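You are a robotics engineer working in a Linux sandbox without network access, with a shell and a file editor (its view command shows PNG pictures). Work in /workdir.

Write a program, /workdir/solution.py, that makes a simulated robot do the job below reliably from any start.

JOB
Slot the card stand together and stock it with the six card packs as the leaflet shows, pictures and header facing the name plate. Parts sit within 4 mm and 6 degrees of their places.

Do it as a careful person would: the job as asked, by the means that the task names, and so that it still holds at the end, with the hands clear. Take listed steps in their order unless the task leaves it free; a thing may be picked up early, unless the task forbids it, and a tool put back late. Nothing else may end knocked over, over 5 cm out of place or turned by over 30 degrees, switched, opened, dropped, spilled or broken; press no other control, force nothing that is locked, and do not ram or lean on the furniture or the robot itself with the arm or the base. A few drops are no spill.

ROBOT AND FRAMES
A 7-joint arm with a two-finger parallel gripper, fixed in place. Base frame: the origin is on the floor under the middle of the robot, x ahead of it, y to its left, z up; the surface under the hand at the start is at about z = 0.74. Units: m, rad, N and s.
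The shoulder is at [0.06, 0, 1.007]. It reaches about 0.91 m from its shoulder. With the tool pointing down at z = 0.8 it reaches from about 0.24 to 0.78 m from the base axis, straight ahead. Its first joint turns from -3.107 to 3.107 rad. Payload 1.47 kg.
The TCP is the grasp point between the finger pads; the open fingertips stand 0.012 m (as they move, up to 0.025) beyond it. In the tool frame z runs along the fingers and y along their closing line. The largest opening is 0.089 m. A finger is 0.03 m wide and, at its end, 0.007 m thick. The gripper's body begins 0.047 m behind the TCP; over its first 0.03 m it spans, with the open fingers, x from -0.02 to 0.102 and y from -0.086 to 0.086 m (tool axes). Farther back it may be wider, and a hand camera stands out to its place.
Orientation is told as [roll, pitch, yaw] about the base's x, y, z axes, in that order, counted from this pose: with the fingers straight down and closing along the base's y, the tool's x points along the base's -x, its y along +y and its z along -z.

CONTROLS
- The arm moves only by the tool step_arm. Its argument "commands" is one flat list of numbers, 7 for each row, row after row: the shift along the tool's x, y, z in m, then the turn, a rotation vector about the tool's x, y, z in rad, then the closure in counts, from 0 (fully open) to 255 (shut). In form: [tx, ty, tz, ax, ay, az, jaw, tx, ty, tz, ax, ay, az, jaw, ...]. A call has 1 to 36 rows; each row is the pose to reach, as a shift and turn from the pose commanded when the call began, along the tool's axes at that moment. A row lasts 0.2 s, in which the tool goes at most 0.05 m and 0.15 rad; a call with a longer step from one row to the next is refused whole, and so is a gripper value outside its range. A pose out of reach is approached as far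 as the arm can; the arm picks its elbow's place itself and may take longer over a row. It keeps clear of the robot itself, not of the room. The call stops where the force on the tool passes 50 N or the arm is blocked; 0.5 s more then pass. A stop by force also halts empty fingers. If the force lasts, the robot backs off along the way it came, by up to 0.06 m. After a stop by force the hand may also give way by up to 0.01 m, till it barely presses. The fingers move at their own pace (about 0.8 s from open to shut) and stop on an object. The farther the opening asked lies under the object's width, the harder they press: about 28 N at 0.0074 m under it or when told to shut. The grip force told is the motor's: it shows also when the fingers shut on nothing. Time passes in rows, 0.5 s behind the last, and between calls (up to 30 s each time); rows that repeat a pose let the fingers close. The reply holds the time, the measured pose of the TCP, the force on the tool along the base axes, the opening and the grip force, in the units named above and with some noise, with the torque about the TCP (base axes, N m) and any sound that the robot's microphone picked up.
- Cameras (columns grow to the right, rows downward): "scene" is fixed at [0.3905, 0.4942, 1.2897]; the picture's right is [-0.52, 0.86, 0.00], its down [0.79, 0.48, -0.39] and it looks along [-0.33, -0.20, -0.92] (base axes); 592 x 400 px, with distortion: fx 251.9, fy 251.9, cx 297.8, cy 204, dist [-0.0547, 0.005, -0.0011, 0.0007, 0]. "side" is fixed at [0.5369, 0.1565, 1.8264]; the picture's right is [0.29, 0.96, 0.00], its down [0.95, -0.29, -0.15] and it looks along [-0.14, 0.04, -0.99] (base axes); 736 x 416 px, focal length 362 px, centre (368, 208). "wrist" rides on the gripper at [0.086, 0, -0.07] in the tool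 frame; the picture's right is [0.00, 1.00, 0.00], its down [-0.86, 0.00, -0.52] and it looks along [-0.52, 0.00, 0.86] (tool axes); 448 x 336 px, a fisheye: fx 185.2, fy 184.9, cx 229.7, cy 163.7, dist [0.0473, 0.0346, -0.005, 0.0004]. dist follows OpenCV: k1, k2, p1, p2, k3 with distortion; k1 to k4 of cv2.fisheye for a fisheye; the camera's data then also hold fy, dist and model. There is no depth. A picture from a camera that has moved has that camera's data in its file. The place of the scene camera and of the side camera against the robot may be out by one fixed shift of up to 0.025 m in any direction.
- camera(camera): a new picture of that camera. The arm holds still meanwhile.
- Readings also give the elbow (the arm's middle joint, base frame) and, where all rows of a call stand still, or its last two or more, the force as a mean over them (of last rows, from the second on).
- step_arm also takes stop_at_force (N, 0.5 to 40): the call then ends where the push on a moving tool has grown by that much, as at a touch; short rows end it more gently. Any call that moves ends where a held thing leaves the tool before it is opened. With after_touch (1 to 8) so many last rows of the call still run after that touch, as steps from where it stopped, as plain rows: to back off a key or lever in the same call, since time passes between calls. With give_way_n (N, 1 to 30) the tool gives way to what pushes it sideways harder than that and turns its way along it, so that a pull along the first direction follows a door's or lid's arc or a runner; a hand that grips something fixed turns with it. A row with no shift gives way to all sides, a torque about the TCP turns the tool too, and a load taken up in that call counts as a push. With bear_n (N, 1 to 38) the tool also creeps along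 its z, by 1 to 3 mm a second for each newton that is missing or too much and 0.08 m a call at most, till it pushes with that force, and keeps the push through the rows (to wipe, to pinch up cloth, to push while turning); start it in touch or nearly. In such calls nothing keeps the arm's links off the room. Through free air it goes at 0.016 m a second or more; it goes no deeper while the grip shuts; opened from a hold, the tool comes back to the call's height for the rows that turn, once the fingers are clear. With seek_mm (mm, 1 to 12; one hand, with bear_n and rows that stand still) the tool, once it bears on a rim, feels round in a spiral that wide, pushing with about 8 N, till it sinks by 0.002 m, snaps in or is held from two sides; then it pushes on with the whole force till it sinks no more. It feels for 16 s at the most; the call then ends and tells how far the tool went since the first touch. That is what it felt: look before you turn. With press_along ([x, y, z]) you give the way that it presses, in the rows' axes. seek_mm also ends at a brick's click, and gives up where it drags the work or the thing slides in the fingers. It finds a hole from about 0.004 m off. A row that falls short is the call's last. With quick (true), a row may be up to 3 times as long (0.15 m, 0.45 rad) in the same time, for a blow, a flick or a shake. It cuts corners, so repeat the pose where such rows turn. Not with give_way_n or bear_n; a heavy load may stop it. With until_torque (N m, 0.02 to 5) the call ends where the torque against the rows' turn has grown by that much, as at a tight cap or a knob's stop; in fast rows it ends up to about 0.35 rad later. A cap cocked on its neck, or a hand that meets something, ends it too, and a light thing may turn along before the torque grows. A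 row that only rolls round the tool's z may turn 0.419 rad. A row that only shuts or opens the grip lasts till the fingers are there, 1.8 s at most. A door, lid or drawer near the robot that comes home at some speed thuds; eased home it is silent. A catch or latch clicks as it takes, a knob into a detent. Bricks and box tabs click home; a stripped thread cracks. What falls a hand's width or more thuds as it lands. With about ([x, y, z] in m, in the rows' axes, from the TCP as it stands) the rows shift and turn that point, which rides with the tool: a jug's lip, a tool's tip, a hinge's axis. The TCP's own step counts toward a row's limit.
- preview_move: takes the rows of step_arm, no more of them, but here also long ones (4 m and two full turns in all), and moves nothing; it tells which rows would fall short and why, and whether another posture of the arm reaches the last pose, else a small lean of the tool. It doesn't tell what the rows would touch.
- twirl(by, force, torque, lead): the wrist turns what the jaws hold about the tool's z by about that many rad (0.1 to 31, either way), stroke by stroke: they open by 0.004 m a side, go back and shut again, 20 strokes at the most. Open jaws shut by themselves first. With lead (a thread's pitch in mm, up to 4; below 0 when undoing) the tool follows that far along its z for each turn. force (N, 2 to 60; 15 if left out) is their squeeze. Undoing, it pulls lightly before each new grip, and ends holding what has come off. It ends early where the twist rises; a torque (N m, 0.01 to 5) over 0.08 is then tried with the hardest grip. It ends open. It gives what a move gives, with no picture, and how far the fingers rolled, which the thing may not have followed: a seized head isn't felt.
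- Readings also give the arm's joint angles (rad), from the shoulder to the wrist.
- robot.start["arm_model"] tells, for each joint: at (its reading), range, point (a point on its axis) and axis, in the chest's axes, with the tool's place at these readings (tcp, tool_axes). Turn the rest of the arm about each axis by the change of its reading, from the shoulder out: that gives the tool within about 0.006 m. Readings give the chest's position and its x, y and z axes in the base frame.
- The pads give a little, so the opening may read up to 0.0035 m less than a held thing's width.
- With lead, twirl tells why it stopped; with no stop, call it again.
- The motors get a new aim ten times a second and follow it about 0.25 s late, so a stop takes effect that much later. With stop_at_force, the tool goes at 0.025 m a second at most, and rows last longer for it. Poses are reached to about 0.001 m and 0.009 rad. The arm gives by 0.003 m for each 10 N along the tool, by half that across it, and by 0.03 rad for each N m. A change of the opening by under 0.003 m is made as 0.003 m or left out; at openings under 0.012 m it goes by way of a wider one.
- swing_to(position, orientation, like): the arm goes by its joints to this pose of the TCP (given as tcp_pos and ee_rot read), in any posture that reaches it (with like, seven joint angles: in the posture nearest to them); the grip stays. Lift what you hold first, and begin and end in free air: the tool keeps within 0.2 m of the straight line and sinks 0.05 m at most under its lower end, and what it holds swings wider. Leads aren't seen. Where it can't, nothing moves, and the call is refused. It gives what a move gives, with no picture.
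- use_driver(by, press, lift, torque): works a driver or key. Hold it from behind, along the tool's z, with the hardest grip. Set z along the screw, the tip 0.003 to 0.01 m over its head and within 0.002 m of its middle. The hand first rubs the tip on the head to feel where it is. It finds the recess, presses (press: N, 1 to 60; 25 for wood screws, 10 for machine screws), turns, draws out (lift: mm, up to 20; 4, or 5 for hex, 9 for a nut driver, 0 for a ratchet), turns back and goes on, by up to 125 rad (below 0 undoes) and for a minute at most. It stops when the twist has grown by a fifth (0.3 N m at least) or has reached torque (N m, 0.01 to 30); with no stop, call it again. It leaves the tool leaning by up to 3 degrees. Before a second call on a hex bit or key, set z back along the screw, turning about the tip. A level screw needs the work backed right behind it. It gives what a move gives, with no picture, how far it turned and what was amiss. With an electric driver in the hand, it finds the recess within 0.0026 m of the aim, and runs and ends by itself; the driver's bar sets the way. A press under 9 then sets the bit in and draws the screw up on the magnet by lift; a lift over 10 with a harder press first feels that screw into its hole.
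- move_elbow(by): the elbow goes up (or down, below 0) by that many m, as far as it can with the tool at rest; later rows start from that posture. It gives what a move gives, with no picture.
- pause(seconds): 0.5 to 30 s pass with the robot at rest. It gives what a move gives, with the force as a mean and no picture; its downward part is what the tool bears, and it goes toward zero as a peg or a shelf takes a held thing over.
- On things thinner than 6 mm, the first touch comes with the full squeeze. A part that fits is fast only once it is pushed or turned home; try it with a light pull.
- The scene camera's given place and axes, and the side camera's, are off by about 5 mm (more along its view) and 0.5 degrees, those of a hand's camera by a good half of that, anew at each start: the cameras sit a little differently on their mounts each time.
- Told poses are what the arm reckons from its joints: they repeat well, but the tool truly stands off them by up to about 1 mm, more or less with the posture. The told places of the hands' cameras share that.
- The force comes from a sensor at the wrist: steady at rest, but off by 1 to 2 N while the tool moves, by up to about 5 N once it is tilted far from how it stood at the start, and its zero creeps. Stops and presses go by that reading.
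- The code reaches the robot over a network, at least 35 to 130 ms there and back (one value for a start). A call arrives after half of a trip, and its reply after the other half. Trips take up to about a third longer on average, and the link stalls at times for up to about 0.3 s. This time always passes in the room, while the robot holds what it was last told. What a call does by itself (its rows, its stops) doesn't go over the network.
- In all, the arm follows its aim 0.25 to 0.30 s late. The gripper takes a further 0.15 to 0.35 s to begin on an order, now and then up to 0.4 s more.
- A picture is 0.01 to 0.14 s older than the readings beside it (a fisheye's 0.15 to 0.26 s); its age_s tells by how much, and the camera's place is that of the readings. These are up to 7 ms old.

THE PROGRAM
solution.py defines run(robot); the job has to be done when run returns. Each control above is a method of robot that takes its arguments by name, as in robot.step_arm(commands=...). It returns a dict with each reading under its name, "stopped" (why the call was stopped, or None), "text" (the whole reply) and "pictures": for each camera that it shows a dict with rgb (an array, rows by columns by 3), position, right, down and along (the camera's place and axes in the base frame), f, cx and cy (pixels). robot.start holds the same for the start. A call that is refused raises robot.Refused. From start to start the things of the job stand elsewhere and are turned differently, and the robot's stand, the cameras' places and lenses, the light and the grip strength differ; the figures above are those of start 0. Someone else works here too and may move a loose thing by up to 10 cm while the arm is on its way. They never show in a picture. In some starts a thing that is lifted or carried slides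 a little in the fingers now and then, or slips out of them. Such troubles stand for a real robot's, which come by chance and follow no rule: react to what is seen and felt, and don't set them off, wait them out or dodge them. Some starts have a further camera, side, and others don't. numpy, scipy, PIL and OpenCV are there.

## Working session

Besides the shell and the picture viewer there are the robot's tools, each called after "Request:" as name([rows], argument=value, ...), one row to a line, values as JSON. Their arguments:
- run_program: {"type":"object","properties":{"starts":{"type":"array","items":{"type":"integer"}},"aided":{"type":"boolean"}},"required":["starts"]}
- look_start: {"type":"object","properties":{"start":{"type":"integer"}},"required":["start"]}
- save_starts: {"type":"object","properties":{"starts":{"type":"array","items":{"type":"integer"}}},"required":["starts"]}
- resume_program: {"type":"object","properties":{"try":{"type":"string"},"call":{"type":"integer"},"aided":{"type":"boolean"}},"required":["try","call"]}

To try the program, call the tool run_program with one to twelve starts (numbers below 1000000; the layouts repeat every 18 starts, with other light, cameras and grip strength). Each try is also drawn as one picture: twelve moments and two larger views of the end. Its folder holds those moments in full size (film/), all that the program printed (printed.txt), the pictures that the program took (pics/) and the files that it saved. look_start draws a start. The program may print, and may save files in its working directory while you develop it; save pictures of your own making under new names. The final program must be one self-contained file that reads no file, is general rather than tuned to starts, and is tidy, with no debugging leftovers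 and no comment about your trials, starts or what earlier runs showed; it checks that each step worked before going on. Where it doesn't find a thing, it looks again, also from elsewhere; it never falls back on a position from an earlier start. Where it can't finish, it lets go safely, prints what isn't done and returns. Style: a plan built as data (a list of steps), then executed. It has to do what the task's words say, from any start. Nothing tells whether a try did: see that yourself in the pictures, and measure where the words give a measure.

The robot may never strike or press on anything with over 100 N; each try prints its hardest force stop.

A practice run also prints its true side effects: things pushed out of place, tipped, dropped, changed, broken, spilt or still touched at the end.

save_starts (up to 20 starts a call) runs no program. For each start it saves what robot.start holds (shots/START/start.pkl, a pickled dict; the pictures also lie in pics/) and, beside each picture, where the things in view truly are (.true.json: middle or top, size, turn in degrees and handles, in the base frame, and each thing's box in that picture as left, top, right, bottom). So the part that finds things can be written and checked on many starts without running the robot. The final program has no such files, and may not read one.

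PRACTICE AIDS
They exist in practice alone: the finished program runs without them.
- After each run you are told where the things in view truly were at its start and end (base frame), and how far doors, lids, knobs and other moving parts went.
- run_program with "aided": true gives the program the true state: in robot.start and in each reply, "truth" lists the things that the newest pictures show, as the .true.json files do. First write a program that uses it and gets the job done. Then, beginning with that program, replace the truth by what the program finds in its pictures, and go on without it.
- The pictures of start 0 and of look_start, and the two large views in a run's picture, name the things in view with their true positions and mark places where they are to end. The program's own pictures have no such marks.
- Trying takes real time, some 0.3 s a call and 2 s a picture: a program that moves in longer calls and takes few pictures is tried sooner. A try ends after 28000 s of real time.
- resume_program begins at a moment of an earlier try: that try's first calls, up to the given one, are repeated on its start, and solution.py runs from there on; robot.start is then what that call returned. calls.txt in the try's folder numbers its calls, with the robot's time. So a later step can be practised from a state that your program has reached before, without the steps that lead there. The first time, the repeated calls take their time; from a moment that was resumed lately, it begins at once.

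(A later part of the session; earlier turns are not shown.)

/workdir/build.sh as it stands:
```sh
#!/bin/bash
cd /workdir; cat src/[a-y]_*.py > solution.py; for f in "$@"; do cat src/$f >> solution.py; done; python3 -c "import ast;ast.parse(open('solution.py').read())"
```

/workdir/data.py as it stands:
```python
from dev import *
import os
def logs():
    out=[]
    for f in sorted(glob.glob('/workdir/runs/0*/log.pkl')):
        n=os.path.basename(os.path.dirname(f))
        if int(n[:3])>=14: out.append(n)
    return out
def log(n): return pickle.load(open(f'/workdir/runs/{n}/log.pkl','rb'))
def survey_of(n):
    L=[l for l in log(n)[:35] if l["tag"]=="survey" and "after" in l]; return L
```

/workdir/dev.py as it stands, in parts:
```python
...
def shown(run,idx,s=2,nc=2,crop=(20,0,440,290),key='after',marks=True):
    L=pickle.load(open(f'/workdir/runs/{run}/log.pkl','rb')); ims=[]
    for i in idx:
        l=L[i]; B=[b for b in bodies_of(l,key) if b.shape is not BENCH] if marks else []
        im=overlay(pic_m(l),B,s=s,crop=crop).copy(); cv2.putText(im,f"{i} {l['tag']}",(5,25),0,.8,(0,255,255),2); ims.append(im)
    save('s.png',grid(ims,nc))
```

```bash
cd /workdir; sed -n 1,32p runs/069_start219/detail.txt | cut -c1-200; python3 - <<'E'
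from data import *
shown('069_start219',[1,2,3,8],2,2)
E
```

```text
  >> 472.9 [] None
** move shelf aside w4 lean 63>60
0 t490 take shelf 0.95/171 d[1.2 -0.3 -1.5 -0.2 0.0 -0.5] hand[-1.3 -2.6 0.9] 
  feel False -0.0 0.3 1.0 -0.1 0.1 0.2 | -0.7 0.6 -1.3
1 t495 take shelf 0.94/109 d[-0.2 0.1 0.4 -0.1 0.0 0.1] hand[-0.8 -3.4 1.2] 
  feel False 0.1 -0.6 0.3 -0.1 0.1 0.3 | -0.8 0.9 -1.2
2 t513 measure_load shelf 0.46/109 d[0.2 -0.4 0.2 -0.0 -0.1 0.0] hand[0.7 -1.0 2.0] tall rail:0.33
** t513 #3 TROUBLE the shelf has shifted in the fingers shelf z0.810
   at ['attempt', 'install', 'advance', 'shift_part', 'shift_part', 'put', 'go_down', 'measure_load', 'measure_load']
  feel False 0.5 0.0 0.2 0.0 -0.1 0.0 | 1.5 1.0 -0.9
3 t534 measure_load shelf 0.70/112 d[-0.2 -0.0 -0.1 -0.0 -0.1 0.1] hand[-1.6 -3.2 1.4] 
  >> 536.5 ["stopped in row 5: the force on the tool changed by as much as was asked; the commanded pose now lies on the row's line, as far along as the tool got"] stopped in row 5: the force on the t
  feel True -7.3 -22.3 -11.2 0.2 0.1 -0.1 | -0.5 1.4 -0.5
4 t538 measure_load shelf 0.67/109 d[1.4 0.0 -0.2 0.0 -0.3 0.0] hand[-1.5 -3.3 1.4] 
  feel True -7.3 -22.8 -12.3 0.3 -0.0 0.4 | -0.7 0.8 -0.8
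5 t542 measure_load shelf 0.69/103 d[2.8 0.1 0.1 -0.0 -0.1 0.0] hand[-1.2 -3.2 1.4] 
  feel True -7.7 -24.1 -13.0 0.2 -0.2 -0.1 | -0.5 1.0 -0.6
6 t545 measure_load shelf 0.63/103 d[0.8 -0.0 0.1 -0.0 -0.2 0.0] hand[-1.5 -3.1 1.4] 
  feel True -7.7 -24.7 -13.5 0.1 -0.1 -0.2 | -0.4 1.1 -1.3
7 t549 measure_load shelf 0.66/102 d[-0.2 -0.0 -0.1 0.0 -0.1 0.0] hand[-1.3 -3.1 1.4] 
  feel True -7.8 -24.5 -13.1 0.3 -0.1 -0.1 | -0.4 1.4 -0.6
8 t553 measure_load shelf 0.62/102 d[1.4 0.1 -0.2 0.0 0.1 0.0] hand[-1.3 -3.2 1.5] 
  feel True -8.4 -24.7 -13.5 0.5 0.1 0.1 | -0.7 0.8 -0.3
9 t556 measure_load shelf 0.63/100 d[1.6 0.1 -0.0 -0.0 0.1 -0.0] hand[-1.6 -3.3 1.4] 
  feel True -8.5 -26.3 -13.3 0.3 0.1 0.3 | -0.4 0.6 -0.8
10 t560 measure_load shelf 0.59/102 d[-2.0 -0.2 -0.1 0.0 0.0 0.0] hand[-1.2 -2.9 1.4] 
  feel True -8.1 -24.9 -13.2 0.2 -0.4 0.0 | -0.8 0.6 -0.4
11 t564 measure_load shelf 0.62/102 d[-0.7 -0.1 0.0 0.0 0.0 -0.0] hand[-1.3 -3.3 1.4] 
  feel True -7.2 -25.0 -13.5 0.2 -0.0 -0.1 | -0.6 1.1 -0.6
  feel True -23.9 -76.9 -41.1 0.3 -0.0 -0.0 | -0.5 1.2 -0.2
** lose shelf
  feel False 0.4 -0.1 0.3 -0.1 0.0 0.1 | -0.2 0.8 -1.1
```

View /workdir/v/s.png

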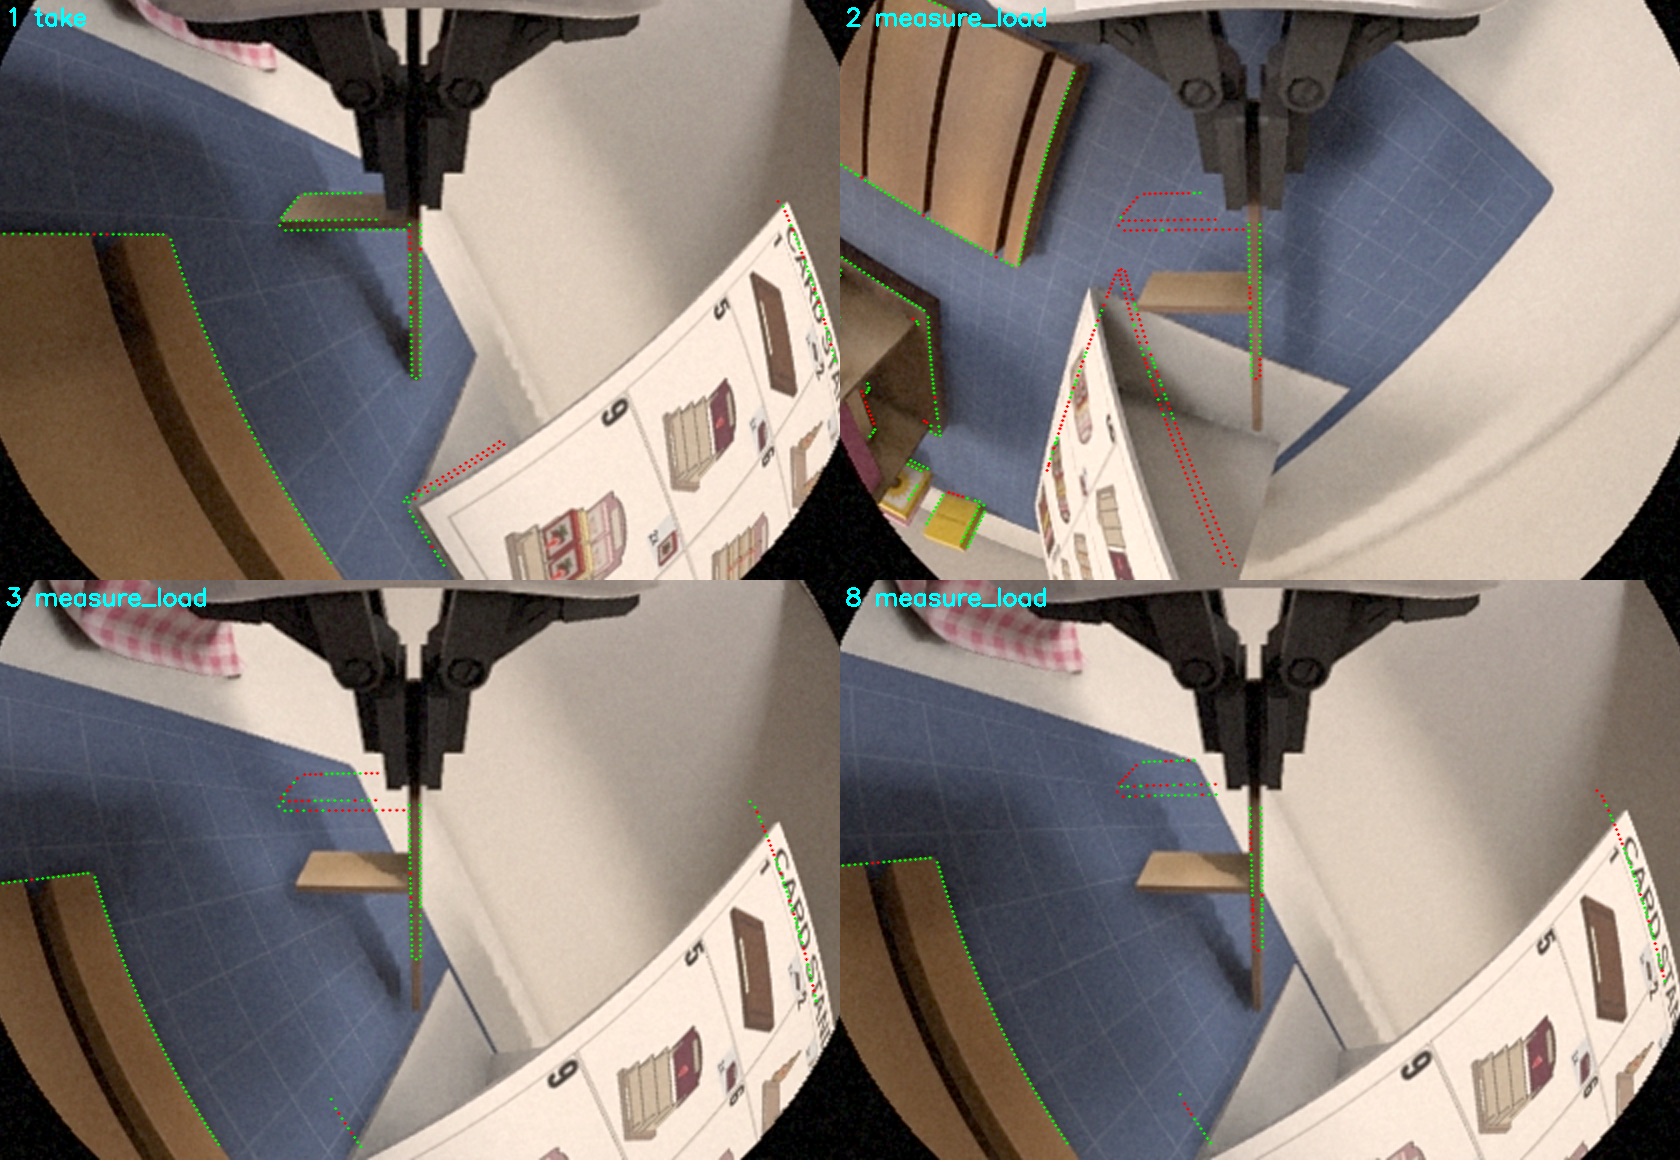

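```bash
cd /workdir && ./build.sh z_dev.py && rm -rf src_bak_ctx13 && cp -r src src_bak_ctx13; df -h /workdir | tail -1
```

```text
/dev/vda        252G   13G   69G  16% /
```

Request:
run_program(starts=[224,225,226,227,228,229,230,231,232,233,234,235], aided=true)

```text
start 224: the program ran to its end; ended at 905 s after 437 calls; force stops 0; side effects: none; picture: runs/070_start224/film.png
truly, at the start (base frame, m): stand plinth middle [0.448, 0.146, 0.755], turned 78.0 degrees; stepped side middle [0.33, 0.358, 0.824], turned -135.0 degrees; stepped side middle [0.374, 0.402, 0.824], turned -135.0 degrees; low rail middle [0.233, 0.262, 0.771], turned -45.0 degrees; tall rail middle [0.265, 0.293, 0.788], turned -45.0 degrees; tall rail middle [0.297, 0.325, 0.788], turned -45.0 degrees; header panel middle [0.41, 0.438, 0.814], turned -45.0 degrees; divided shelf middle [0.728, 0.049, 0.772], turned -45.0 degrees; strawberry card pack middle [0.804, -0.071, 0.784], turned 41.0 degrees; strawberry card pack middle [0.766, -0.183, 0.753], turned 75.0 degrees; divided shelf middle [0.861, 0.091, 0.772], turned -148.0 degrees; sunflower card pack middle [0.718, -0.039, 0.784], turned -42.0 degrees; sunflower card pack middle [0.577, -0.03, 0.784], turned 32.0 degrees; divided shelf middle [0.594, 0.269, 0.772], turned -45.0 degrees; rose card pack middle [0.636, 0.042, 0.784], turned -42.0 degrees; rose card pack middle [0.653, -0.088, 0.784], turned 95.0 degrees
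truly, at the end (base frame, m): stand plinth middle [0.448, 0.146, 0.755], turned 78.0 degrees; stepped side middle [0.431, 0.067, 0.825], turned 78.0 degrees; stepped side middle [0.465, 0.225, 0.825], turned 78.0 degrees; low rail middle [0.5, 0.135, 0.786], turned 78.0 degrees; tall rail middle [0.465, 0.142, 0.803], turned -102.0 degrees; tall rail middle [0.431, 0.15, 0.837], turned 78.0 degrees; header panel middle [0.397, 0.157, 0.897], turned 78.0 degrees; divided shelf middle [0.447, 0.146, 0.83], turned 78.0 degrees; strawberry card pack middle [0.491, 0.18, 0.813], turned 78.0 degrees; strawberry card pack middle [0.472, 0.096, 0.813], turned 79.0 degrees; divided shelf middle [0.482, 0.139, 0.796], turned 78.0 degrees; sunflower card pack middle [0.456, 0.188, 0.847], turned 78.0 degrees; sunflower card pack middle [0.439, 0.104, 0.847], turned 78.0 degrees; divided shelf middle [0.413, 0.153, 0.864], turned 78.0 degrees; rose card pack middle [0.405, 0.111, 0.881], turned 78.0 degrees; rose card pack middle [0.423, 0.196, 0.881], turned 78.0 degrees
The stand is built and stocked.
review left side redo []; review right side redo []; lose sunflower pack; t365 #50 TROUBLE the sunflower pack is not where it was None z0.858; move shelf aside w29 lean 35>35; t620 #87 TROUBLE the part slipped out of the fingers sunflower pack z1.007; lose sunflower pack; move strawberry pack aside w76 lean 52>35; read turned strawberry pack; move strawberry pack aside w76 lean 25>65; move strawberry pack aside w76 lean 28>62 | worst 1.6

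start 225: the program ran to its end; ended at 1225 s after 437 calls; force stops 0; side effects: none; picture: runs/070_start225/film.png
truly, at the start (base frame, m): stand plinth middle [0.486, 0.257, 0.755], turned 54.0 degrees; stepped side middle [0.307, 0.453, 0.824], turned -131.0 degrees; stepped side middle [0.348, 0.5, 0.824], turned -131.0 degrees; low rail middle [0.218, 0.35, 0.771], turned -41.0 degrees; tall rail middle [0.248, 0.384, 0.788], turned -41.0 degrees; tall rail middle [0.277, 0.418, 0.788], turned -41.0 degrees; header panel middle [0.382, 0.539, 0.814], turned -41.0 degrees; divided shelf middle [0.727, 0.174, 0.772], turned -41.0 degrees; strawberry card pack middle [0.593, 0.111, 0.784], turned -38.0 degrees; strawberry card pack middle [0.676, 0.002, 0.784], turned 20.0 degrees; divided shelf middle [0.84, 0.242, 0.772], turned 23.0 degrees; sunflower card pack middle [0.723, 0.085, 0.784], turned -38.0 degrees; sunflower card pack middle [0.555, 0.049, 0.784], turned 62.0 degrees; divided shelf middle [0.565, 0.404, 0.772], turned -47.0 degrees; rose card pack middle [0.584, -0.031, 0.784], turned -49.0 degrees; rose card pack middle [0.771, 0.024, 0.784], turned -135.0 degrees
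truly, at the end (base frame, m): stand plinth middle [0.486, 0.257, 0.755], turned 54.0 degrees; stepped side middle [0.438, 0.192, 0.825], turned 54.0 degrees; stepped side middle [0.533, 0.323, 0.825], turned 54.0 degrees; low rail middle [0.528, 0.226, 0.786], turned 54.0 degrees; tall rail middle [0.499, 0.247, 0.803], turned 54.0 degrees; tall rail middle [0.471, 0.268, 0.837], turned 54.0 degrees; header panel middle [0.443, 0.288, 0.897], turned 54.0 degrees; divided shelf middle [0.458, 0.279, 0.864], turned 54.0 degrees; strawberry card pack middle [0.593, 0.111, 0.784], turned -38.0 degrees; strawberry card pack middle [0.676, 0.002, 0.784], turned 20.0 degrees; divided shelf middle [0.484, 0.258, 0.83], turned 54.0 degrees; sunflower card pack middle [0.725, 0.08, 0.784], turned -35.0 degrees; sunflower card pack middle [0.555, 0.049, 0.784], turned 62.0 degrees; divided shelf middle [0.513, 0.237, 0.796], turned -126.0 degrees; rose card pack middle [0.432, 0.244, 0.881], turned 54.0 degrees; rose card pack middle [0.671, 0.145, 0.756], turned -154.0 degrees
Stopped at: install rose pack, because there is no free way.
Not in place: rose pack, sunflower pack, sunflower pack, strawberry pack, strawberry pack
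move shelf aside w29 lean 35>35; review right side redo []; t498 #69 TROUBLE the part slipped out of the fingers rose pack z1.083; lose rose pack; read turned rose pack; move rose pack aside w76 lean 28>28; t552 #74 TROUBLE there is no free way rose pack z0.789; move rose pack aside w76 lean 28>28; t656 #81 TROUBLE there is no free way rose pack z0.789; move rose pack aside w76 lean 28>28; t762 #88 TROUBLE there is no free way rose pack z0.790; move rose pack aside w76 lean 28>28; t865 #95 TROUBLE there is no free way rose pack z0.789; move rose pack aside w76 lean 28>28; t965 #102 TROUBLE there is no free way rose pack z0.789; move rose pack aside w76 lean 28>28; t1066 #109 TROUBLE there is no free way rose pack z0.789; move rose pack aside w76 lean 28>28 | worst 1.6

start 226: the program ran to its end; ended at 677 s after 345 calls; force stops 0; side effects: none; picture: runs/070_start226/film.png
truly, at the start (base frame, m): stand plinth middle [0.437, 0.243, 0.755], turned -129.0 degrees; stepped side middle [0.324, 0.421, 0.824], turned -134.0 degrees; stepped side middle [0.367, 0.465, 0.824], turned -134.0 degrees; low rail middle [0.229, 0.323, 0.771], turned -44.0 degrees; tall rail middle [0.26, 0.355, 0.788], turned -44.0 degrees; tall rail middle [0.292, 0.387, 0.788], turned -44.0 degrees; header panel middle [0.403, 0.502, 0.814], turned -44.0 degrees; divided shelf middle [0.727, 0.118, 0.772], turned -44.0 degrees; strawberry card pack middle [0.598, 0.054, 0.784], turned -74.0 degrees; strawberry card pack middle [0.699, -0.126, 0.783], turned 102.0 degrees; divided shelf middle [0.869, 0.179, 0.772], turned 75.0 degrees; sunflower card pack middle [0.737, 0.026, 0.784], turned -55.0 degrees; sunflower card pack middle [0.531, -0.017, 0.784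], turned -27.0 degrees; divided shelf middle [0.59, 0.335, 0.772], turned -44.0 degrees; rose card pack middle [0.635, 0.109, 0.784], turned -41.0 degrees; rose card pack middle [0.714, -0.042, 0.784], turned 102.0 degrees
truly, at the end (base frame, m): stand plinth middle [0.438, 0.243, 0.755], turned -129.0 degrees; stepped side middle [0.489, 0.305, 0.825], turned -129.0 degrees; stepped side middle [0.387, 0.18, 0.825], turned -129.0 degrees; low rail middle [0.397, 0.276, 0.786], turned -129.0 degrees; tall rail middle [0.424, 0.254, 0.803], turned -129.0 degrees; tall rail middle [0.452, 0.231, 0.837], turned 51.0 degrees; header panel middle [0.478, 0.209, 0.897], turned -130.0 degrees; divided shelf middle [0.465, 0.22, 0.864], turned -129.0 degrees; strawberry card pack middle [0.384, 0.233, 0.813], turned -129.0 degrees; strawberry card pack middle [0.439, 0.299, 0.813], turned -129.0 degrees; divided shelf middle [0.439, 0.242, 0.83], turned 51.0 degrees; sunflower card pack middle [0.411, 0.209, 0.847], turned -129.0 degrees; sunflower card pack middle [0.465, 0.276, 0.847], turned -129.0 degrees; divided shelf middle [0.411, 0.264, 0.796], turned 51.0 degrees; rose card pack middle [0.492, 0.254, 0.881], turned -129.0 degrees; rose card pack middle [0.438, 0.188, 0.881], turned -129.0 degrees
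The stand is built and stocked.
move shelf aside w4 lean 35>35 | worst 1.7

start 227: the program ran to its end; ended at 1001 s after 449 calls; force stops 0; side effects: none; picture: runs/070_start227/film.png
truly, at the start (base frame, m): stand plinth middle [0.493, 0.207, 0.755], turned -138.0 degrees; stepped side middle [0.371, 0.399, 0.824], turned -134.0 degrees; stepped side middle [0.414, 0.443, 0.824], turned -134.0 degrees; low rail middle [0.276, 0.301, 0.771], turned -44.0 degrees; tall rail middle [0.307, 0.333, 0.788], turned -44.0 degrees; tall rail middle [0.339, 0.365, 0.788], turned -44.0 degrees; header panel middle [0.45, 0.48, 0.814], turned -44.0 degrees; divided shelf middle [0.797, 0.093, 0.772], turned 125.0 degrees; strawberry card pack middle [0.636, 0.04, 0.784], turned -41.0 degrees; strawberry card pack middle [0.634, -0.113, 0.784], turned -38.0 degrees; divided shelf middle [0.801, 0.178, 0.772], turned 140.0 degrees; sunflower card pack middle [0.771, 0.023, 0.784], turned -41.0 degrees; sunflower card pack middle [0.591, -0.006, 0.784], turned -48.0 degrees; divided shelf middle [0.663, 0.293, 0.772], turned 132.0 degrees; rose card pack middle [0.699, 0.075, 0.784], turned -112.0 degrees; rose card pack middle [0.813, -0.064, 0.784], turned -65.0 degrees
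truly, at the end (base frame, m): stand plinth middle [0.493, 0.206, 0.755], turned -138.0 degrees; stepped side middle [0.553, 0.26, 0.825], turned -138.0 degrees; stepped side middle [0.433, 0.152, 0.825], turned -138.0 degrees; low rail middle [0.457, 0.245, 0.786], turned 42.0 degrees; tall rail middle [0.481, 0.219, 0.803], turned 42.0 degrees; tall rail middle [0.504, 0.193, 0.837], turned 42.0 degrees; header panel middle [0.528, 0.167, 0.897], turned -138.0 degrees; divided shelf middle [0.516, 0.18, 0.864], turned 42.0 degrees; strawberry card pack middle [0.5, 0.262, 0.813], turned -137.0 degrees; strawberry card pack middle [0.437, 0.203, 0.813], turned -138.0 degrees; divided shelf middle [0.493, 0.205, 0.83], turned 43.0 degrees; sunflower card pack middle [0.46, 0.177, 0.847], turned -137.0 degrees; sunflower card pack middle [0.524, 0.235, 0.847], turned -138.0 degrees; divided shelf middle [0.47, 0.233, 0.796], turned -138.0 degrees; rose card pack middle [0.484, 0.152, 0.881], turned -137.0 degrees; rose card pack middle [0.546, 0.212, 0.881], turned -137.0 degrees
The stand is built and stocked.
t450 #63 TROUBLE the part slipped out of the fingers rose pack z1.083; lose rose pack; move rose pack aside w20 lean 54>15; centred sunflower pack; t637 #84 TROUBLE the part slipped out of the fingers sunflower pack z1.066; lose sunflower pack; move sunflower pack aside w76 lean 28>28; move sunflower pack aside w76 lean 0>0; move sunflower pack aside w76 lean 28>62 | worst 1.9

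start 228: the program ran to its end; ended at 651 s after 358 calls; force stops 0; side effects: none; picture: runs/070_start228/film.png
truly, at the start (base frame, m): stand plinth middle [0.371, 0.22, 0.755], turned 84.0 degrees; stepped side middle [0.231, 0.446, 0.824], turned -135.0 degrees; stepped side middle [0.275, 0.489, 0.824], turned -135.0 degrees; low rail middle [0.134, 0.349, 0.771], turned -45.0 degrees; tall rail middle [0.166, 0.381, 0.788], turned -45.0 degrees; tall rail middle [0.198, 0.413, 0.788], turned -45.0 degrees; header panel middle [0.312, 0.526, 0.814], turned -45.0 degrees; divided shelf middle [0.628, 0.136, 0.772], turned -45.0 degrees; strawberry card pack middle [0.49, 0.083, 0.784], turned -42.0 degrees; strawberry card pack middle [0.534, -0.075, 0.784], turned -149.0 degrees; divided shelf middle [0.717, 0.053, 0.772], turned 47.0 degrees; sunflower card pack middle [0.769, 0.197, 0.784], turned -129.0 degrees; sunflower card pack middle [0.606, 0.06, 0.784], turned -64.0 degrees; divided shelf middle [0.495, 0.355, 0.772], turned -45.0 degrees; rose card pack middle [0.636, 0.215, 0.784], turned 142.0 degrees; rose card pack middle [0.699, 0.137, 0.784], turned -28.0 degrees
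truly, at the end (base frame, m): stand plinth middle [0.372, 0.22, 0.755], turned 84.0 degrees; stepped side middle [0.364, 0.14, 0.825], turned 84.0 degrees; stepped side middle [0.38, 0.301, 0.825], turned 84.0 degrees; low rail middle [0.424, 0.215, 0.786], turned 84.0 degrees; tall rail middle [0.389, 0.218, 0.803], turned -96.0 degrees; tall rail middle [0.354, 0.222, 0.837], turned -96.0 degrees; header panel middle [0.319, 0.225, 0.897], turned 84.0 degrees; divided shelf middle [0.336, 0.225, 0.864], turned 84.0 degrees; strawberry card pack middle [0.411, 0.26, 0.813], turned 85.0 degrees; strawberry card pack middle [0.403, 0.174, 0.813], turned 84.0 degrees; divided shelf middle [0.371, 0.221, 0.83], turned -96.0 degrees; sunflower card pack middle [0.376, 0.263, 0.847], turned 84.0 degrees; sunflower card pack middle [0.369, 0.177, 0.847], turned 84.0 degrees; divided shelf middle [0.406, 0.217, 0.796], turned -96.0 degrees; rose card pack middle [0.333, 0.181, 0.881], turned 84.0 degrees; rose card pack middle [0.342, 0.266, 0.881], turned 85.0 degrees
The stand is built and stocked.
review left side redo []; review right side redo []; centred strawberry pack | worst 2.3

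start 229: the program ran to its end; ended at 656 s after 336 calls; force stops 0; side effects: none; picture: runs/070_start229/film.png
truly, at the start (base frame, m): stand plinth middle [0.464, 0.346, 0.755], turned 153.0 degrees; stepped side middle [0.301, 0.538, 0.824], turned -132.0 degrees; stepped side middle [0.342, 0.584, 0.824], turned -132.0 degrees; low rail middle [0.209, 0.437, 0.771], turned -42.0 degrees; tall rail middle [0.239, 0.47, 0.788], turned -42.0 degrees; tall rail middle [0.269, 0.504, 0.788], turned -42.0 degrees; header panel middle [0.377, 0.622, 0.814], turned -42.0 degrees; divided shelf middle [0.714, 0.25, 0.772], turned -42.0 degrees; strawberry card pack middle [0.625, 0.194, 0.784], turned -128.0 degrees; strawberry card pack middle [0.554, 0.066, 0.784], turned -50.0 degrees; divided shelf middle [0.758, 0.298, 0.772], turned -42.0 degrees; sunflower card pack middle [0.856, 0.28, 0.784], turned -32.0 degrees; sunflower card pack middle [0.535, 0.142, 0.784], turned -46.0 degrees; divided shelf middle [0.595, 0.446, 0.772], turned 118.0 degrees; rose card pack middle [0.718, 0.168, 0.784], turned -76.0 degrees; rose card pack middle [0.678, 0.014, 0.784], turned -143.0 degrees
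truly, at the end (base frame, m): stand plinth middle [0.464, 0.346, 0.755], turned 153.0 degrees; stepped side middle [0.536, 0.309, 0.825], turned 153.0 degrees; stepped side middle [0.391, 0.382, 0.825], turned 153.0 degrees; low rail middle [0.487, 0.392, 0.786], turned -27.0 degrees; tall rail middle [0.471, 0.361, 0.803], turned -27.0 degrees; tall rail middle [0.455, 0.33, 0.837], turned -27.0 degrees; header panel middle [0.44, 0.298, 0.897], turned 153.0 degrees; divided shelf middle [0.463, 0.345, 0.83], turned 153.0 degrees; strawberry card pack middle [0.441, 0.396, 0.813], turned 153.0 degrees; strawberry card pack middle [0.518, 0.357, 0.813], turned 153.0 degrees; divided shelf middle [0.447, 0.314, 0.864], turned 153.0 degrees; sunflower card pack middle [0.425, 0.365, 0.847], turned 153.0 degrees; sunflower card pack middle [0.502, 0.325, 0.847], turned 153.0 degrees; divided shelf middle [0.478, 0.376, 0.796], turned 153.0 degrees; rose card pack middle [0.409, 0.334, 0.881], turned 154.0 degrees; rose card pack middle [0.486, 0.295, 0.881], turned 153.0 degrees
The stand is built and stocked.
move sunflower pack aside w76 lean 45>45; t292 #40 TROUBLE the fingers missed the shelf shelf z0.816; lose shelf | worst 2.1

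start 230: the program ran to its end; ended at 783 s after 412 calls; force stops 0; side effects: none; picture: runs/070_start230/film.png
truly, at the start (base frame, m): stand plinth middle [0.544, 0.152, 0.755], turned -32.0 degrees; stepped side middle [0.392, 0.38, 0.824], turned -134.0 degrees; stepped side middle [0.435, 0.425, 0.824], turned -134.0 degrees; low rail middle [0.297, 0.282, 0.771], turned -44.0 degrees; tall rail middle [0.328, 0.314, 0.788], turned -44.0 degrees; tall rail middle [0.36, 0.347, 0.788], turned -44.0 degrees; header panel middle [0.47, 0.462, 0.814], turned -44.0 degrees; divided shelf middle [0.796, 0.08, 0.772], turned -44.0 degrees; strawberry card pack middle [0.66, 0.024, 0.784], turned -41.0 degrees; strawberry card pack middle [0.698, -0.102, 0.784], turned -48.0 degrees; divided shelf middle [0.916, 0.113, 0.772], turned -32.0 degrees; sunflower card pack middle [0.657, -0.115, 0.784], turned 137.0 degrees; sunflower card pack middle [0.615, -0.023, 0.784], turned -48.0 degrees; divided shelf middle [0.658, 0.296, 0.772], turned -44.0 degrees; rose card pack middle [0.726, 0.057, 0.784], turned 97.0 degrees; rose card pack middle [0.781, -0.048, 0.784], turned -51.0 degrees
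truly, at the end (base frame, m): stand plinth middle [0.545, 0.152, 0.755], turned -32.0 degrees; stepped side middle [0.476, 0.195, 0.825], turned -32.0 degrees; stepped side middle [0.614, 0.11, 0.825], turned -32.0 degrees; low rail middle [0.517, 0.108, 0.786], turned -32.0 degrees; tall rail middle [0.536, 0.138, 0.803], turned 148.0 degrees; tall rail middle [0.554, 0.168, 0.837], turned 148.0 degrees; header panel middle [0.573, 0.197, 0.897], turned -32.0 degrees; divided shelf middle [0.545, 0.153, 0.83], turned -32.0 degrees; strawberry card pack middle [0.492, 0.146, 0.813], turned -32.0 degrees; strawberry card pack middle [0.564, 0.101, 0.813], turned -32.0 degrees; divided shelf middle [0.564, 0.182, 0.864], turned -32.0 degrees; sunflower card pack middle [0.582, 0.13, 0.847], turned -32.0 degrees; sunflower card pack middle [0.508, 0.176, 0.847], turned -32.0 degrees; divided shelf middle [0.527, 0.124, 0.796], turned 148.0 degrees; rose card pack middle [0.527, 0.204, 0.881], turned -32.0 degrees; rose card pack middle [0.601, 0.16, 0.881], turned -32.0 degrees
The stand is built and stocked.
move shelf aside w29 lean 62>62; review right side redo []; review tall rail redo []; review tall rail redo []; review header redo []; t583 #80 TROUBLE the part slipped out of the fingers rose pack z1.081; lose rose pack | worst 2.3

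start 231: the program ran to its end; ended at 716 s after 369 calls; force stops 0; side effects: none; picture: runs/070_start231/film.png
truly, at the start (base frame, m): stand plinth middle [0.442, 0.134, 0.755], turned 45.0 degrees; stepped side middle [0.299, 0.389, 0.824], turned -135.0 degrees; stepped side middle [0.342, 0.433, 0.824], turned -135.0 degrees; low rail middle [0.203, 0.292, 0.771], turned -45.0 degrees; tall rail middle [0.235, 0.324, 0.788], turned -45.0 degrees; tall rail middle [0.266, 0.356, 0.788], turned -45.0 degrees; header panel middle [0.379, 0.47, 0.814], turned -45.0 degrees; divided shelf middle [0.7, 0.084, 0.772], turned -45.0 degrees; strawberry card pack middle [0.563, 0.029, 0.784], turned -42.0 degrees; strawberry card pack middle [0.561, -0.082, 0.784], turned -157.0 degrees; divided shelf middle [0.834, 0.154, 0.772], turned 4.0 degrees; sunflower card pack middle [0.661, -0.077, 0.784], turned 155.0 degrees; sunflower card pack middle [0.517, -0.017, 0.784], turned -49.0 degrees; divided shelf middle [0.564, 0.302, 0.772], turned -45.0 degrees; rose card pack middle [0.621, 0.05, 0.784], turned -82.0 degrees; rose card pack middle [0.626, -0.15, 0.784], turned 103.0 degrees
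truly, at the end (base frame, m): stand plinth middle [0.442, 0.134, 0.755], turned 45.0 degrees; stepped side middle [0.385, 0.077, 0.825], turned 45.0 degrees; stepped side middle [0.499, 0.192, 0.825], turned 45.0 degrees; low rail middle [0.479, 0.097, 0.786], turned -135.0 degrees; tall rail middle [0.454, 0.122, 0.803], turned -135.0 degrees; tall rail middle [0.429, 0.147, 0.837], turned -135.0 degrees; header panel middle [0.405, 0.171, 0.897], turned 45.0 degrees; divided shelf middle [0.417, 0.16, 0.864], turned 45.0 degrees; strawberry card pack middle [0.436, 0.079, 0.813], turned 46.0 degrees; strawberry card pack middle [0.497, 0.14, 0.813], turned 46.0 degrees; divided shelf middle [0.466, 0.11, 0.796], turned 45.0 degrees; sunflower card pack middle [0.472, 0.165, 0.847], turned 45.0 degrees; sunflower card pack middle [0.411, 0.103, 0.847], turned 45.0 degrees; divided shelf middle [0.442, 0.135, 0.83], turned 45.0 degrees; rose card pack middle [0.448, 0.191, 0.881], turned 45.0 degrees; rose card pack middle [0.387, 0.13, 0.881], turned 45.0 degrees
The stand is built and stocked.
t286 #39 TROUBLE the shelf has shifted in the fingers shelf z0.950; t375 #50 TROUBLE the fingers missed the shelf shelf z0.815; lose shelf; move shelf aside w29 lean 25>25 | worst 1.9

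start 232: the program ran to its end; ended at 1223 s after 534 calls; force stops 0; side effects: none; picture: runs/070_start232/film.png
truly, at the start (base frame, m): stand plinth middle [0.524, -0.015, 0.755], turned -90.0 degrees; stepped side middle [0.543, 0.235, 0.824], turned 180.0 degrees; stepped side middle [0.605, 0.234, 0.824], turned 180.0 degrees; low rail middle [0.406, 0.236, 0.771], turned -90.0 degrees; tall rail middle [0.451, 0.235, 0.788], turned -90.0 degrees; tall rail middle [0.496, 0.235, 0.788], turned -90.0 degrees; header panel middle [0.656, 0.234, 0.814], turned -90.0 degrees; divided shelf middle [0.614, -0.297, 0.772], turned 89.0 degrees; strawberry card pack middle [0.471, -0.237, 0.784], turned 95.0 degrees; strawberry card pack middle [0.42, -0.453, 0.75], turned -10.0 degrees; divided shelf middle [0.667, -0.266, 0.772], turned -90.0 degrees; sunflower card pack middle [0.541, -0.292, 0.784], turned -159.0 degrees; sunflower card pack middle [0.38, -0.296, 0.784], turned 103.0 degrees; divided shelf middle [0.664, -0.016, 0.772], turned -90.0 degrees; rose card pack middle [0.425, -0.257, 0.784], turned 95.0 degrees; rose card pack middle [0.551, -0.456, 0.75], turned -172.0 degrees
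truly, at the end (base frame, m): stand plinth middle [0.525, -0.015, 0.755], turned -90.0 degrees; stepped side middle [0.526, 0.066, 0.825], turned -90.0 degrees; stepped side middle [0.525, -0.096, 0.825], turned -90.0 degrees; low rail middle [0.473, -0.015, 0.786], turned -90.0 degrees; tall rail middle [0.508, -0.015, 0.803], turned 90.0 degrees; tall rail middle [0.542, -0.015, 0.837], turned 90.0 degrees; header panel middle [0.578, -0.015, 0.897], turned -90.0 degrees; divided shelf middle [0.491, -0.016, 0.796], turned -90.0 degrees; strawberry card pack middle [0.49, 0.028, 0.813], turned -90.0 degrees; strawberry card pack middle [0.49, -0.058, 0.813], turned -90.0 degrees; divided shelf middle [0.559, -0.015, 0.864], turned -90.0 degrees; sunflower card pack middle [0.524, -0.058, 0.847], turned -90.0 degrees; sunflower card pack middle [0.525, 0.028, 0.847], turned -90.0 degrees; divided shelf middle [0.525, -0.016, 0.83], turned 90.0 degrees; rose card pack middle [0.56, 0.028, 0.881], turned -91.0 degrees; rose card pack middle [0.559, -0.058, 0.881], turned -90.0 degrees
The stand is built and stocked.
review left side redo []; lose sunflower pack; t336 #46 TROUBLE the sunflower pack is not where it was None z0.853; t375 #51 TROUBLE the part slipped out of the fingers shelf z1.058; lose shelf; move rose pack aside w76 lean 15>15; move rose pack aside w76 lean 35>55; centred sunflower pack; t722 #92 TROUBLE the part slipped out of the fingers sunflower pack z1.083; lose sunflower pack; t765 #97 TROUBLE the part slipped out of the fingers sunflower pack z1.083; lose sunflower pack; read turned sunflower pack; move sunflower pack aside w76 lean 16>0; move sunflower pack aside w76 lean 28>62; move strawberry pack aside w76 lean 30>60; read turned strawberry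 pack; move strawberry pack aside w20 lean 0>0; move strawberry pack aside w20 lean 55>35 | worst 2.0

start 233: the program ran to its end; ended at 638 s after 329 calls; force stops 0; side effects: none; picture: runs/070_start233/film.png
truly, at the start (base frame, m): stand plinth middle [0.554, 0.123, 0.755], turned 143.0 degrees; stepped side middle [0.393, 0.348, 0.824], turned -133.0 degrees; stepped side middle [0.436, 0.393, 0.824], turned -133.0 degrees; low rail middle [0.3, 0.249, 0.771], turned -43.0 degrees; tall rail middle [0.331, 0.282, 0.788], turned -43.0 degrees; tall rail middle [0.361, 0.315, 0.788], turned -43.0 degrees; header panel middle [0.471, 0.431, 0.814], turned -43.0 degrees; divided shelf middle [0.801, 0.051, 0.772], turned -43.0 degrees; strawberry card pack middle [0.684, -0.015, 0.784], turned -128.0 degrees; strawberry card pack middle [0.79, -0.157, 0.784], turned -145.0 degrees; divided shelf middle [0.926, 0.04, 0.772], turned 116.0 degrees; sunflower card pack middle [0.766, -0.02, 0.784], turned -12.0 degrees; sunflower card pack middle [0.62, -0.053, 0.784], turned -47.0 degrees; divided shelf middle [0.634, 0.251, 0.772], turned 133.0 degrees; rose card pack middle [0.762, -0.117, 0.784], turned -137.0 degrees; rose card pack middle [0.68, -0.111, 0.784], turned 30.0 degrees
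truly, at the end (base frame, m): stand plinth middle [0.555, 0.123, 0.755], turned 143.0 degrees; stepped side middle [0.619, 0.074, 0.825], turned 143.0 degrees; stepped side middle [0.49, 0.172, 0.825], turned 143.0 degrees; low rail middle [0.586, 0.164, 0.786], turned -37.0 degrees; tall rail middle [0.565, 0.136, 0.803], turned 143.0 degrees; tall rail middle [0.543, 0.109, 0.837], turned -37.0 degrees; header panel middle [0.522, 0.081, 0.897], turned 143.0 degrees; divided shelf middle [0.575, 0.15, 0.796], turned 143.0 degrees; strawberry card pack middle [0.54, 0.177, 0.813], turned 143.0 degrees; strawberry card pack middle [0.61, 0.124, 0.813], turned 143.0 degrees; divided shelf middle [0.532, 0.094, 0.864], turned -37.0 degrees; sunflower card pack middle [0.52, 0.149, 0.847], turned 143.0 degrees; sunflower card pack middle [0.588, 0.097, 0.847], turned 143.0 degrees; divided shelf middle [0.553, 0.122, 0.83], turned 143.0 degrees; rose card pack middle [0.498, 0.121, 0.881], turned 143.0 degrees; rose card pack middle [0.568, 0.068, 0.881], turned 142.0 degrees
The stand is built and stocked.
move shelf aside w4 lean 45>45; centred strawberry pack | worst 2.3

start 234: the program ran to its end; ended at 852 s after 434 calls; force stops 0; side effects: none; picture: runs/070_start234/film.png
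truly, at the start (base frame, m): stand plinth middle [0.458, 0.323, 0.755], turned 149.0 degrees; stepped side middle [0.274, 0.508, 0.824], turned -135.0 degrees; stepped side middle [0.318, 0.552, 0.824], turned -135.0 degrees; low rail middle [0.178, 0.411, 0.771], turned -45.0 degrees; tall rail middle [0.21, 0.443, 0.788], turned -45.0 degrees; tall rail middle [0.241, 0.475, 0.788], turned -45.0 degrees; header panel middle [0.354, 0.589, 0.814], turned -45.0 degrees; divided shelf middle [0.675, 0.202, 0.772], turned -45.0 degrees; strawberry card pack middle [0.537, 0.148, 0.784], turned -42.0 degrees; strawberry card pack middle [0.574, 0.021, 0.784], turned -49.0 degrees; divided shelf middle [0.807, 0.273, 0.772], turned 7.0 degrees; sunflower card pack middle [0.665, 0.114, 0.784], turned -42.0 degrees; sunflower card pack middle [0.653, 0.047, 0.784], turned -71.0 degrees; divided shelf middle [0.539, 0.421, 0.772], turned -45.0 degrees; rose card pack middle [0.583, 0.195, 0.784], turned -42.0 degrees; rose card pack middle [0.581, -0.047, 0.784], turned -58.0 degrees
truly, at the end (base frame, m): stand plinth middle [0.459, 0.323, 0.755], turned 149.0 degrees; stepped side middle [0.528, 0.281, 0.825], turned 149.0 degrees; stepped side middle [0.389, 0.364, 0.825], turned 149.0 degrees; low rail middle [0.485, 0.368, 0.786], turned 149.0 degrees; tall rail middle [0.467, 0.338, 0.803], turned -31.0 degrees; tall rail middle [0.449, 0.308, 0.837], turned -31.0 degrees; header panel middle [0.431, 0.278, 0.897], turned 149.0 degrees; divided shelf middle [0.439, 0.293, 0.864], turned 149.0 degrees; strawberry card pack middle [0.514, 0.331, 0.813], turned 149.0 degrees; strawberry card pack middle [0.44, 0.375, 0.813], turned 149.0 degrees; divided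 shelf middle [0.476, 0.352, 0.796], turned -31.0 degrees; sunflower card pack middle [0.495, 0.3, 0.847], turned 149.0 degrees; sunflower card pack middle [0.421, 0.344, 0.847], turned 149.0 degrees; divided shelf middle [0.458, 0.322, 0.83], turned -31.0 degrees; rose card pack middle [0.403, 0.315, 0.881], turned 149.0 degrees; rose card pack middle [0.478, 0.27, 0.881], turned 149.0 degrees
The stand is built and stocked.
t178 #23 TROUBLE the left side does not go in left side z0.892; swung low rail 1.0 0.3 -8.9 -0.3 2.4 -0.2; move shelf aside w29 lean 25>25; move rose pack aside w20 lean 0>0 | worst 1.8

start 235: the program ran to its end; ended at 609 s after 317 calls; force stops 0; side effects: none; picture: runs/070_start235/film.png
truly, at the start (base frame, m): stand plinth middle [0.249, 0.343, 0.755], turned -141.0 degrees; stepped side middle [0.088, 0.597, 0.824], turned -131.0 degrees; stepped side middle [0.129, 0.644, 0.824], turned -131.0 degrees; low rail middle [-0.002, 0.494, 0.771], turned -41.0 degrees; tall rail middle [0.027, 0.528, 0.788], turned -41.0 degrees; tall rail middle [0.057, 0.562, 0.788], turned -41.0 degrees; header panel middle [0.162, 0.682, 0.814], turned -41.0 degrees; divided shelf middle [0.514, 0.302, 0.772], turned -38.0 degrees; strawberry card pack middle [0.371, 0.253, 0.784], turned -38.0 degrees; strawberry card pack middle [0.448, 0.076, 0.784], turned 82.0 degrees; divided shelf middle [0.588, 0.32, 0.772], turned -46.0 degrees; sunflower card pack middle [0.474, 0.241, 0.784], turned -125.0 degrees; sunflower card pack middle [0.34, 0.178, 0.784], turned -13.0 degrees; divided shelf middle [0.349, 0.566, 0.772], turned -40.0 degrees; rose card pack middle [0.536, 0.172, 0.784], turned 120.0 degrees; rose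 card pack middle [0.612, 0.392, 0.784], turned 148.0 degrees
truly, at the end (base frame, m): stand plinth middle [0.249, 0.343, 0.755], turned -141.0 degrees; stepped side middle [0.312, 0.394, 0.825], turned -141.0 degrees; stepped side middle [0.187, 0.292, 0.825], turned -141.0 degrees; low rail middle [0.217, 0.384, 0.786], turned -141.0 degrees; tall rail middle [0.239, 0.356, 0.803], turned 39.0 degrees; tall rail middle [0.261, 0.329, 0.837], turned 39.0 degrees; header panel middle [0.283, 0.302, 0.897], turned -141.0 degrees; divided shelf middle [0.272, 0.315, 0.864], turned 39.0 degrees; strawberry card pack middle [0.194, 0.344, 0.813], turned -141.0 degrees; strawberry card pack middle [0.261, 0.397, 0.813], turned -141.0 degrees; divided shelf middle [0.25, 0.342, 0.83], turned 39.0 degrees; sunflower card pack middle [0.216, 0.317, 0.847], turned -141.0 degrees; sunflower card pack middle [0.283, 0.37, 0.847], turned -141.0 degrees; divided shelf middle [0.228, 0.369, 0.796], turned -141.0 degrees; rose card pack middle [0.305, 0.343, 0.881], turned -141.0 degrees; rose card pack middle [0.238, 0.289, 0.881], turned -141.0 degrees
The stand is built and stocked.
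centred strawberry pack | worst 1.4
```

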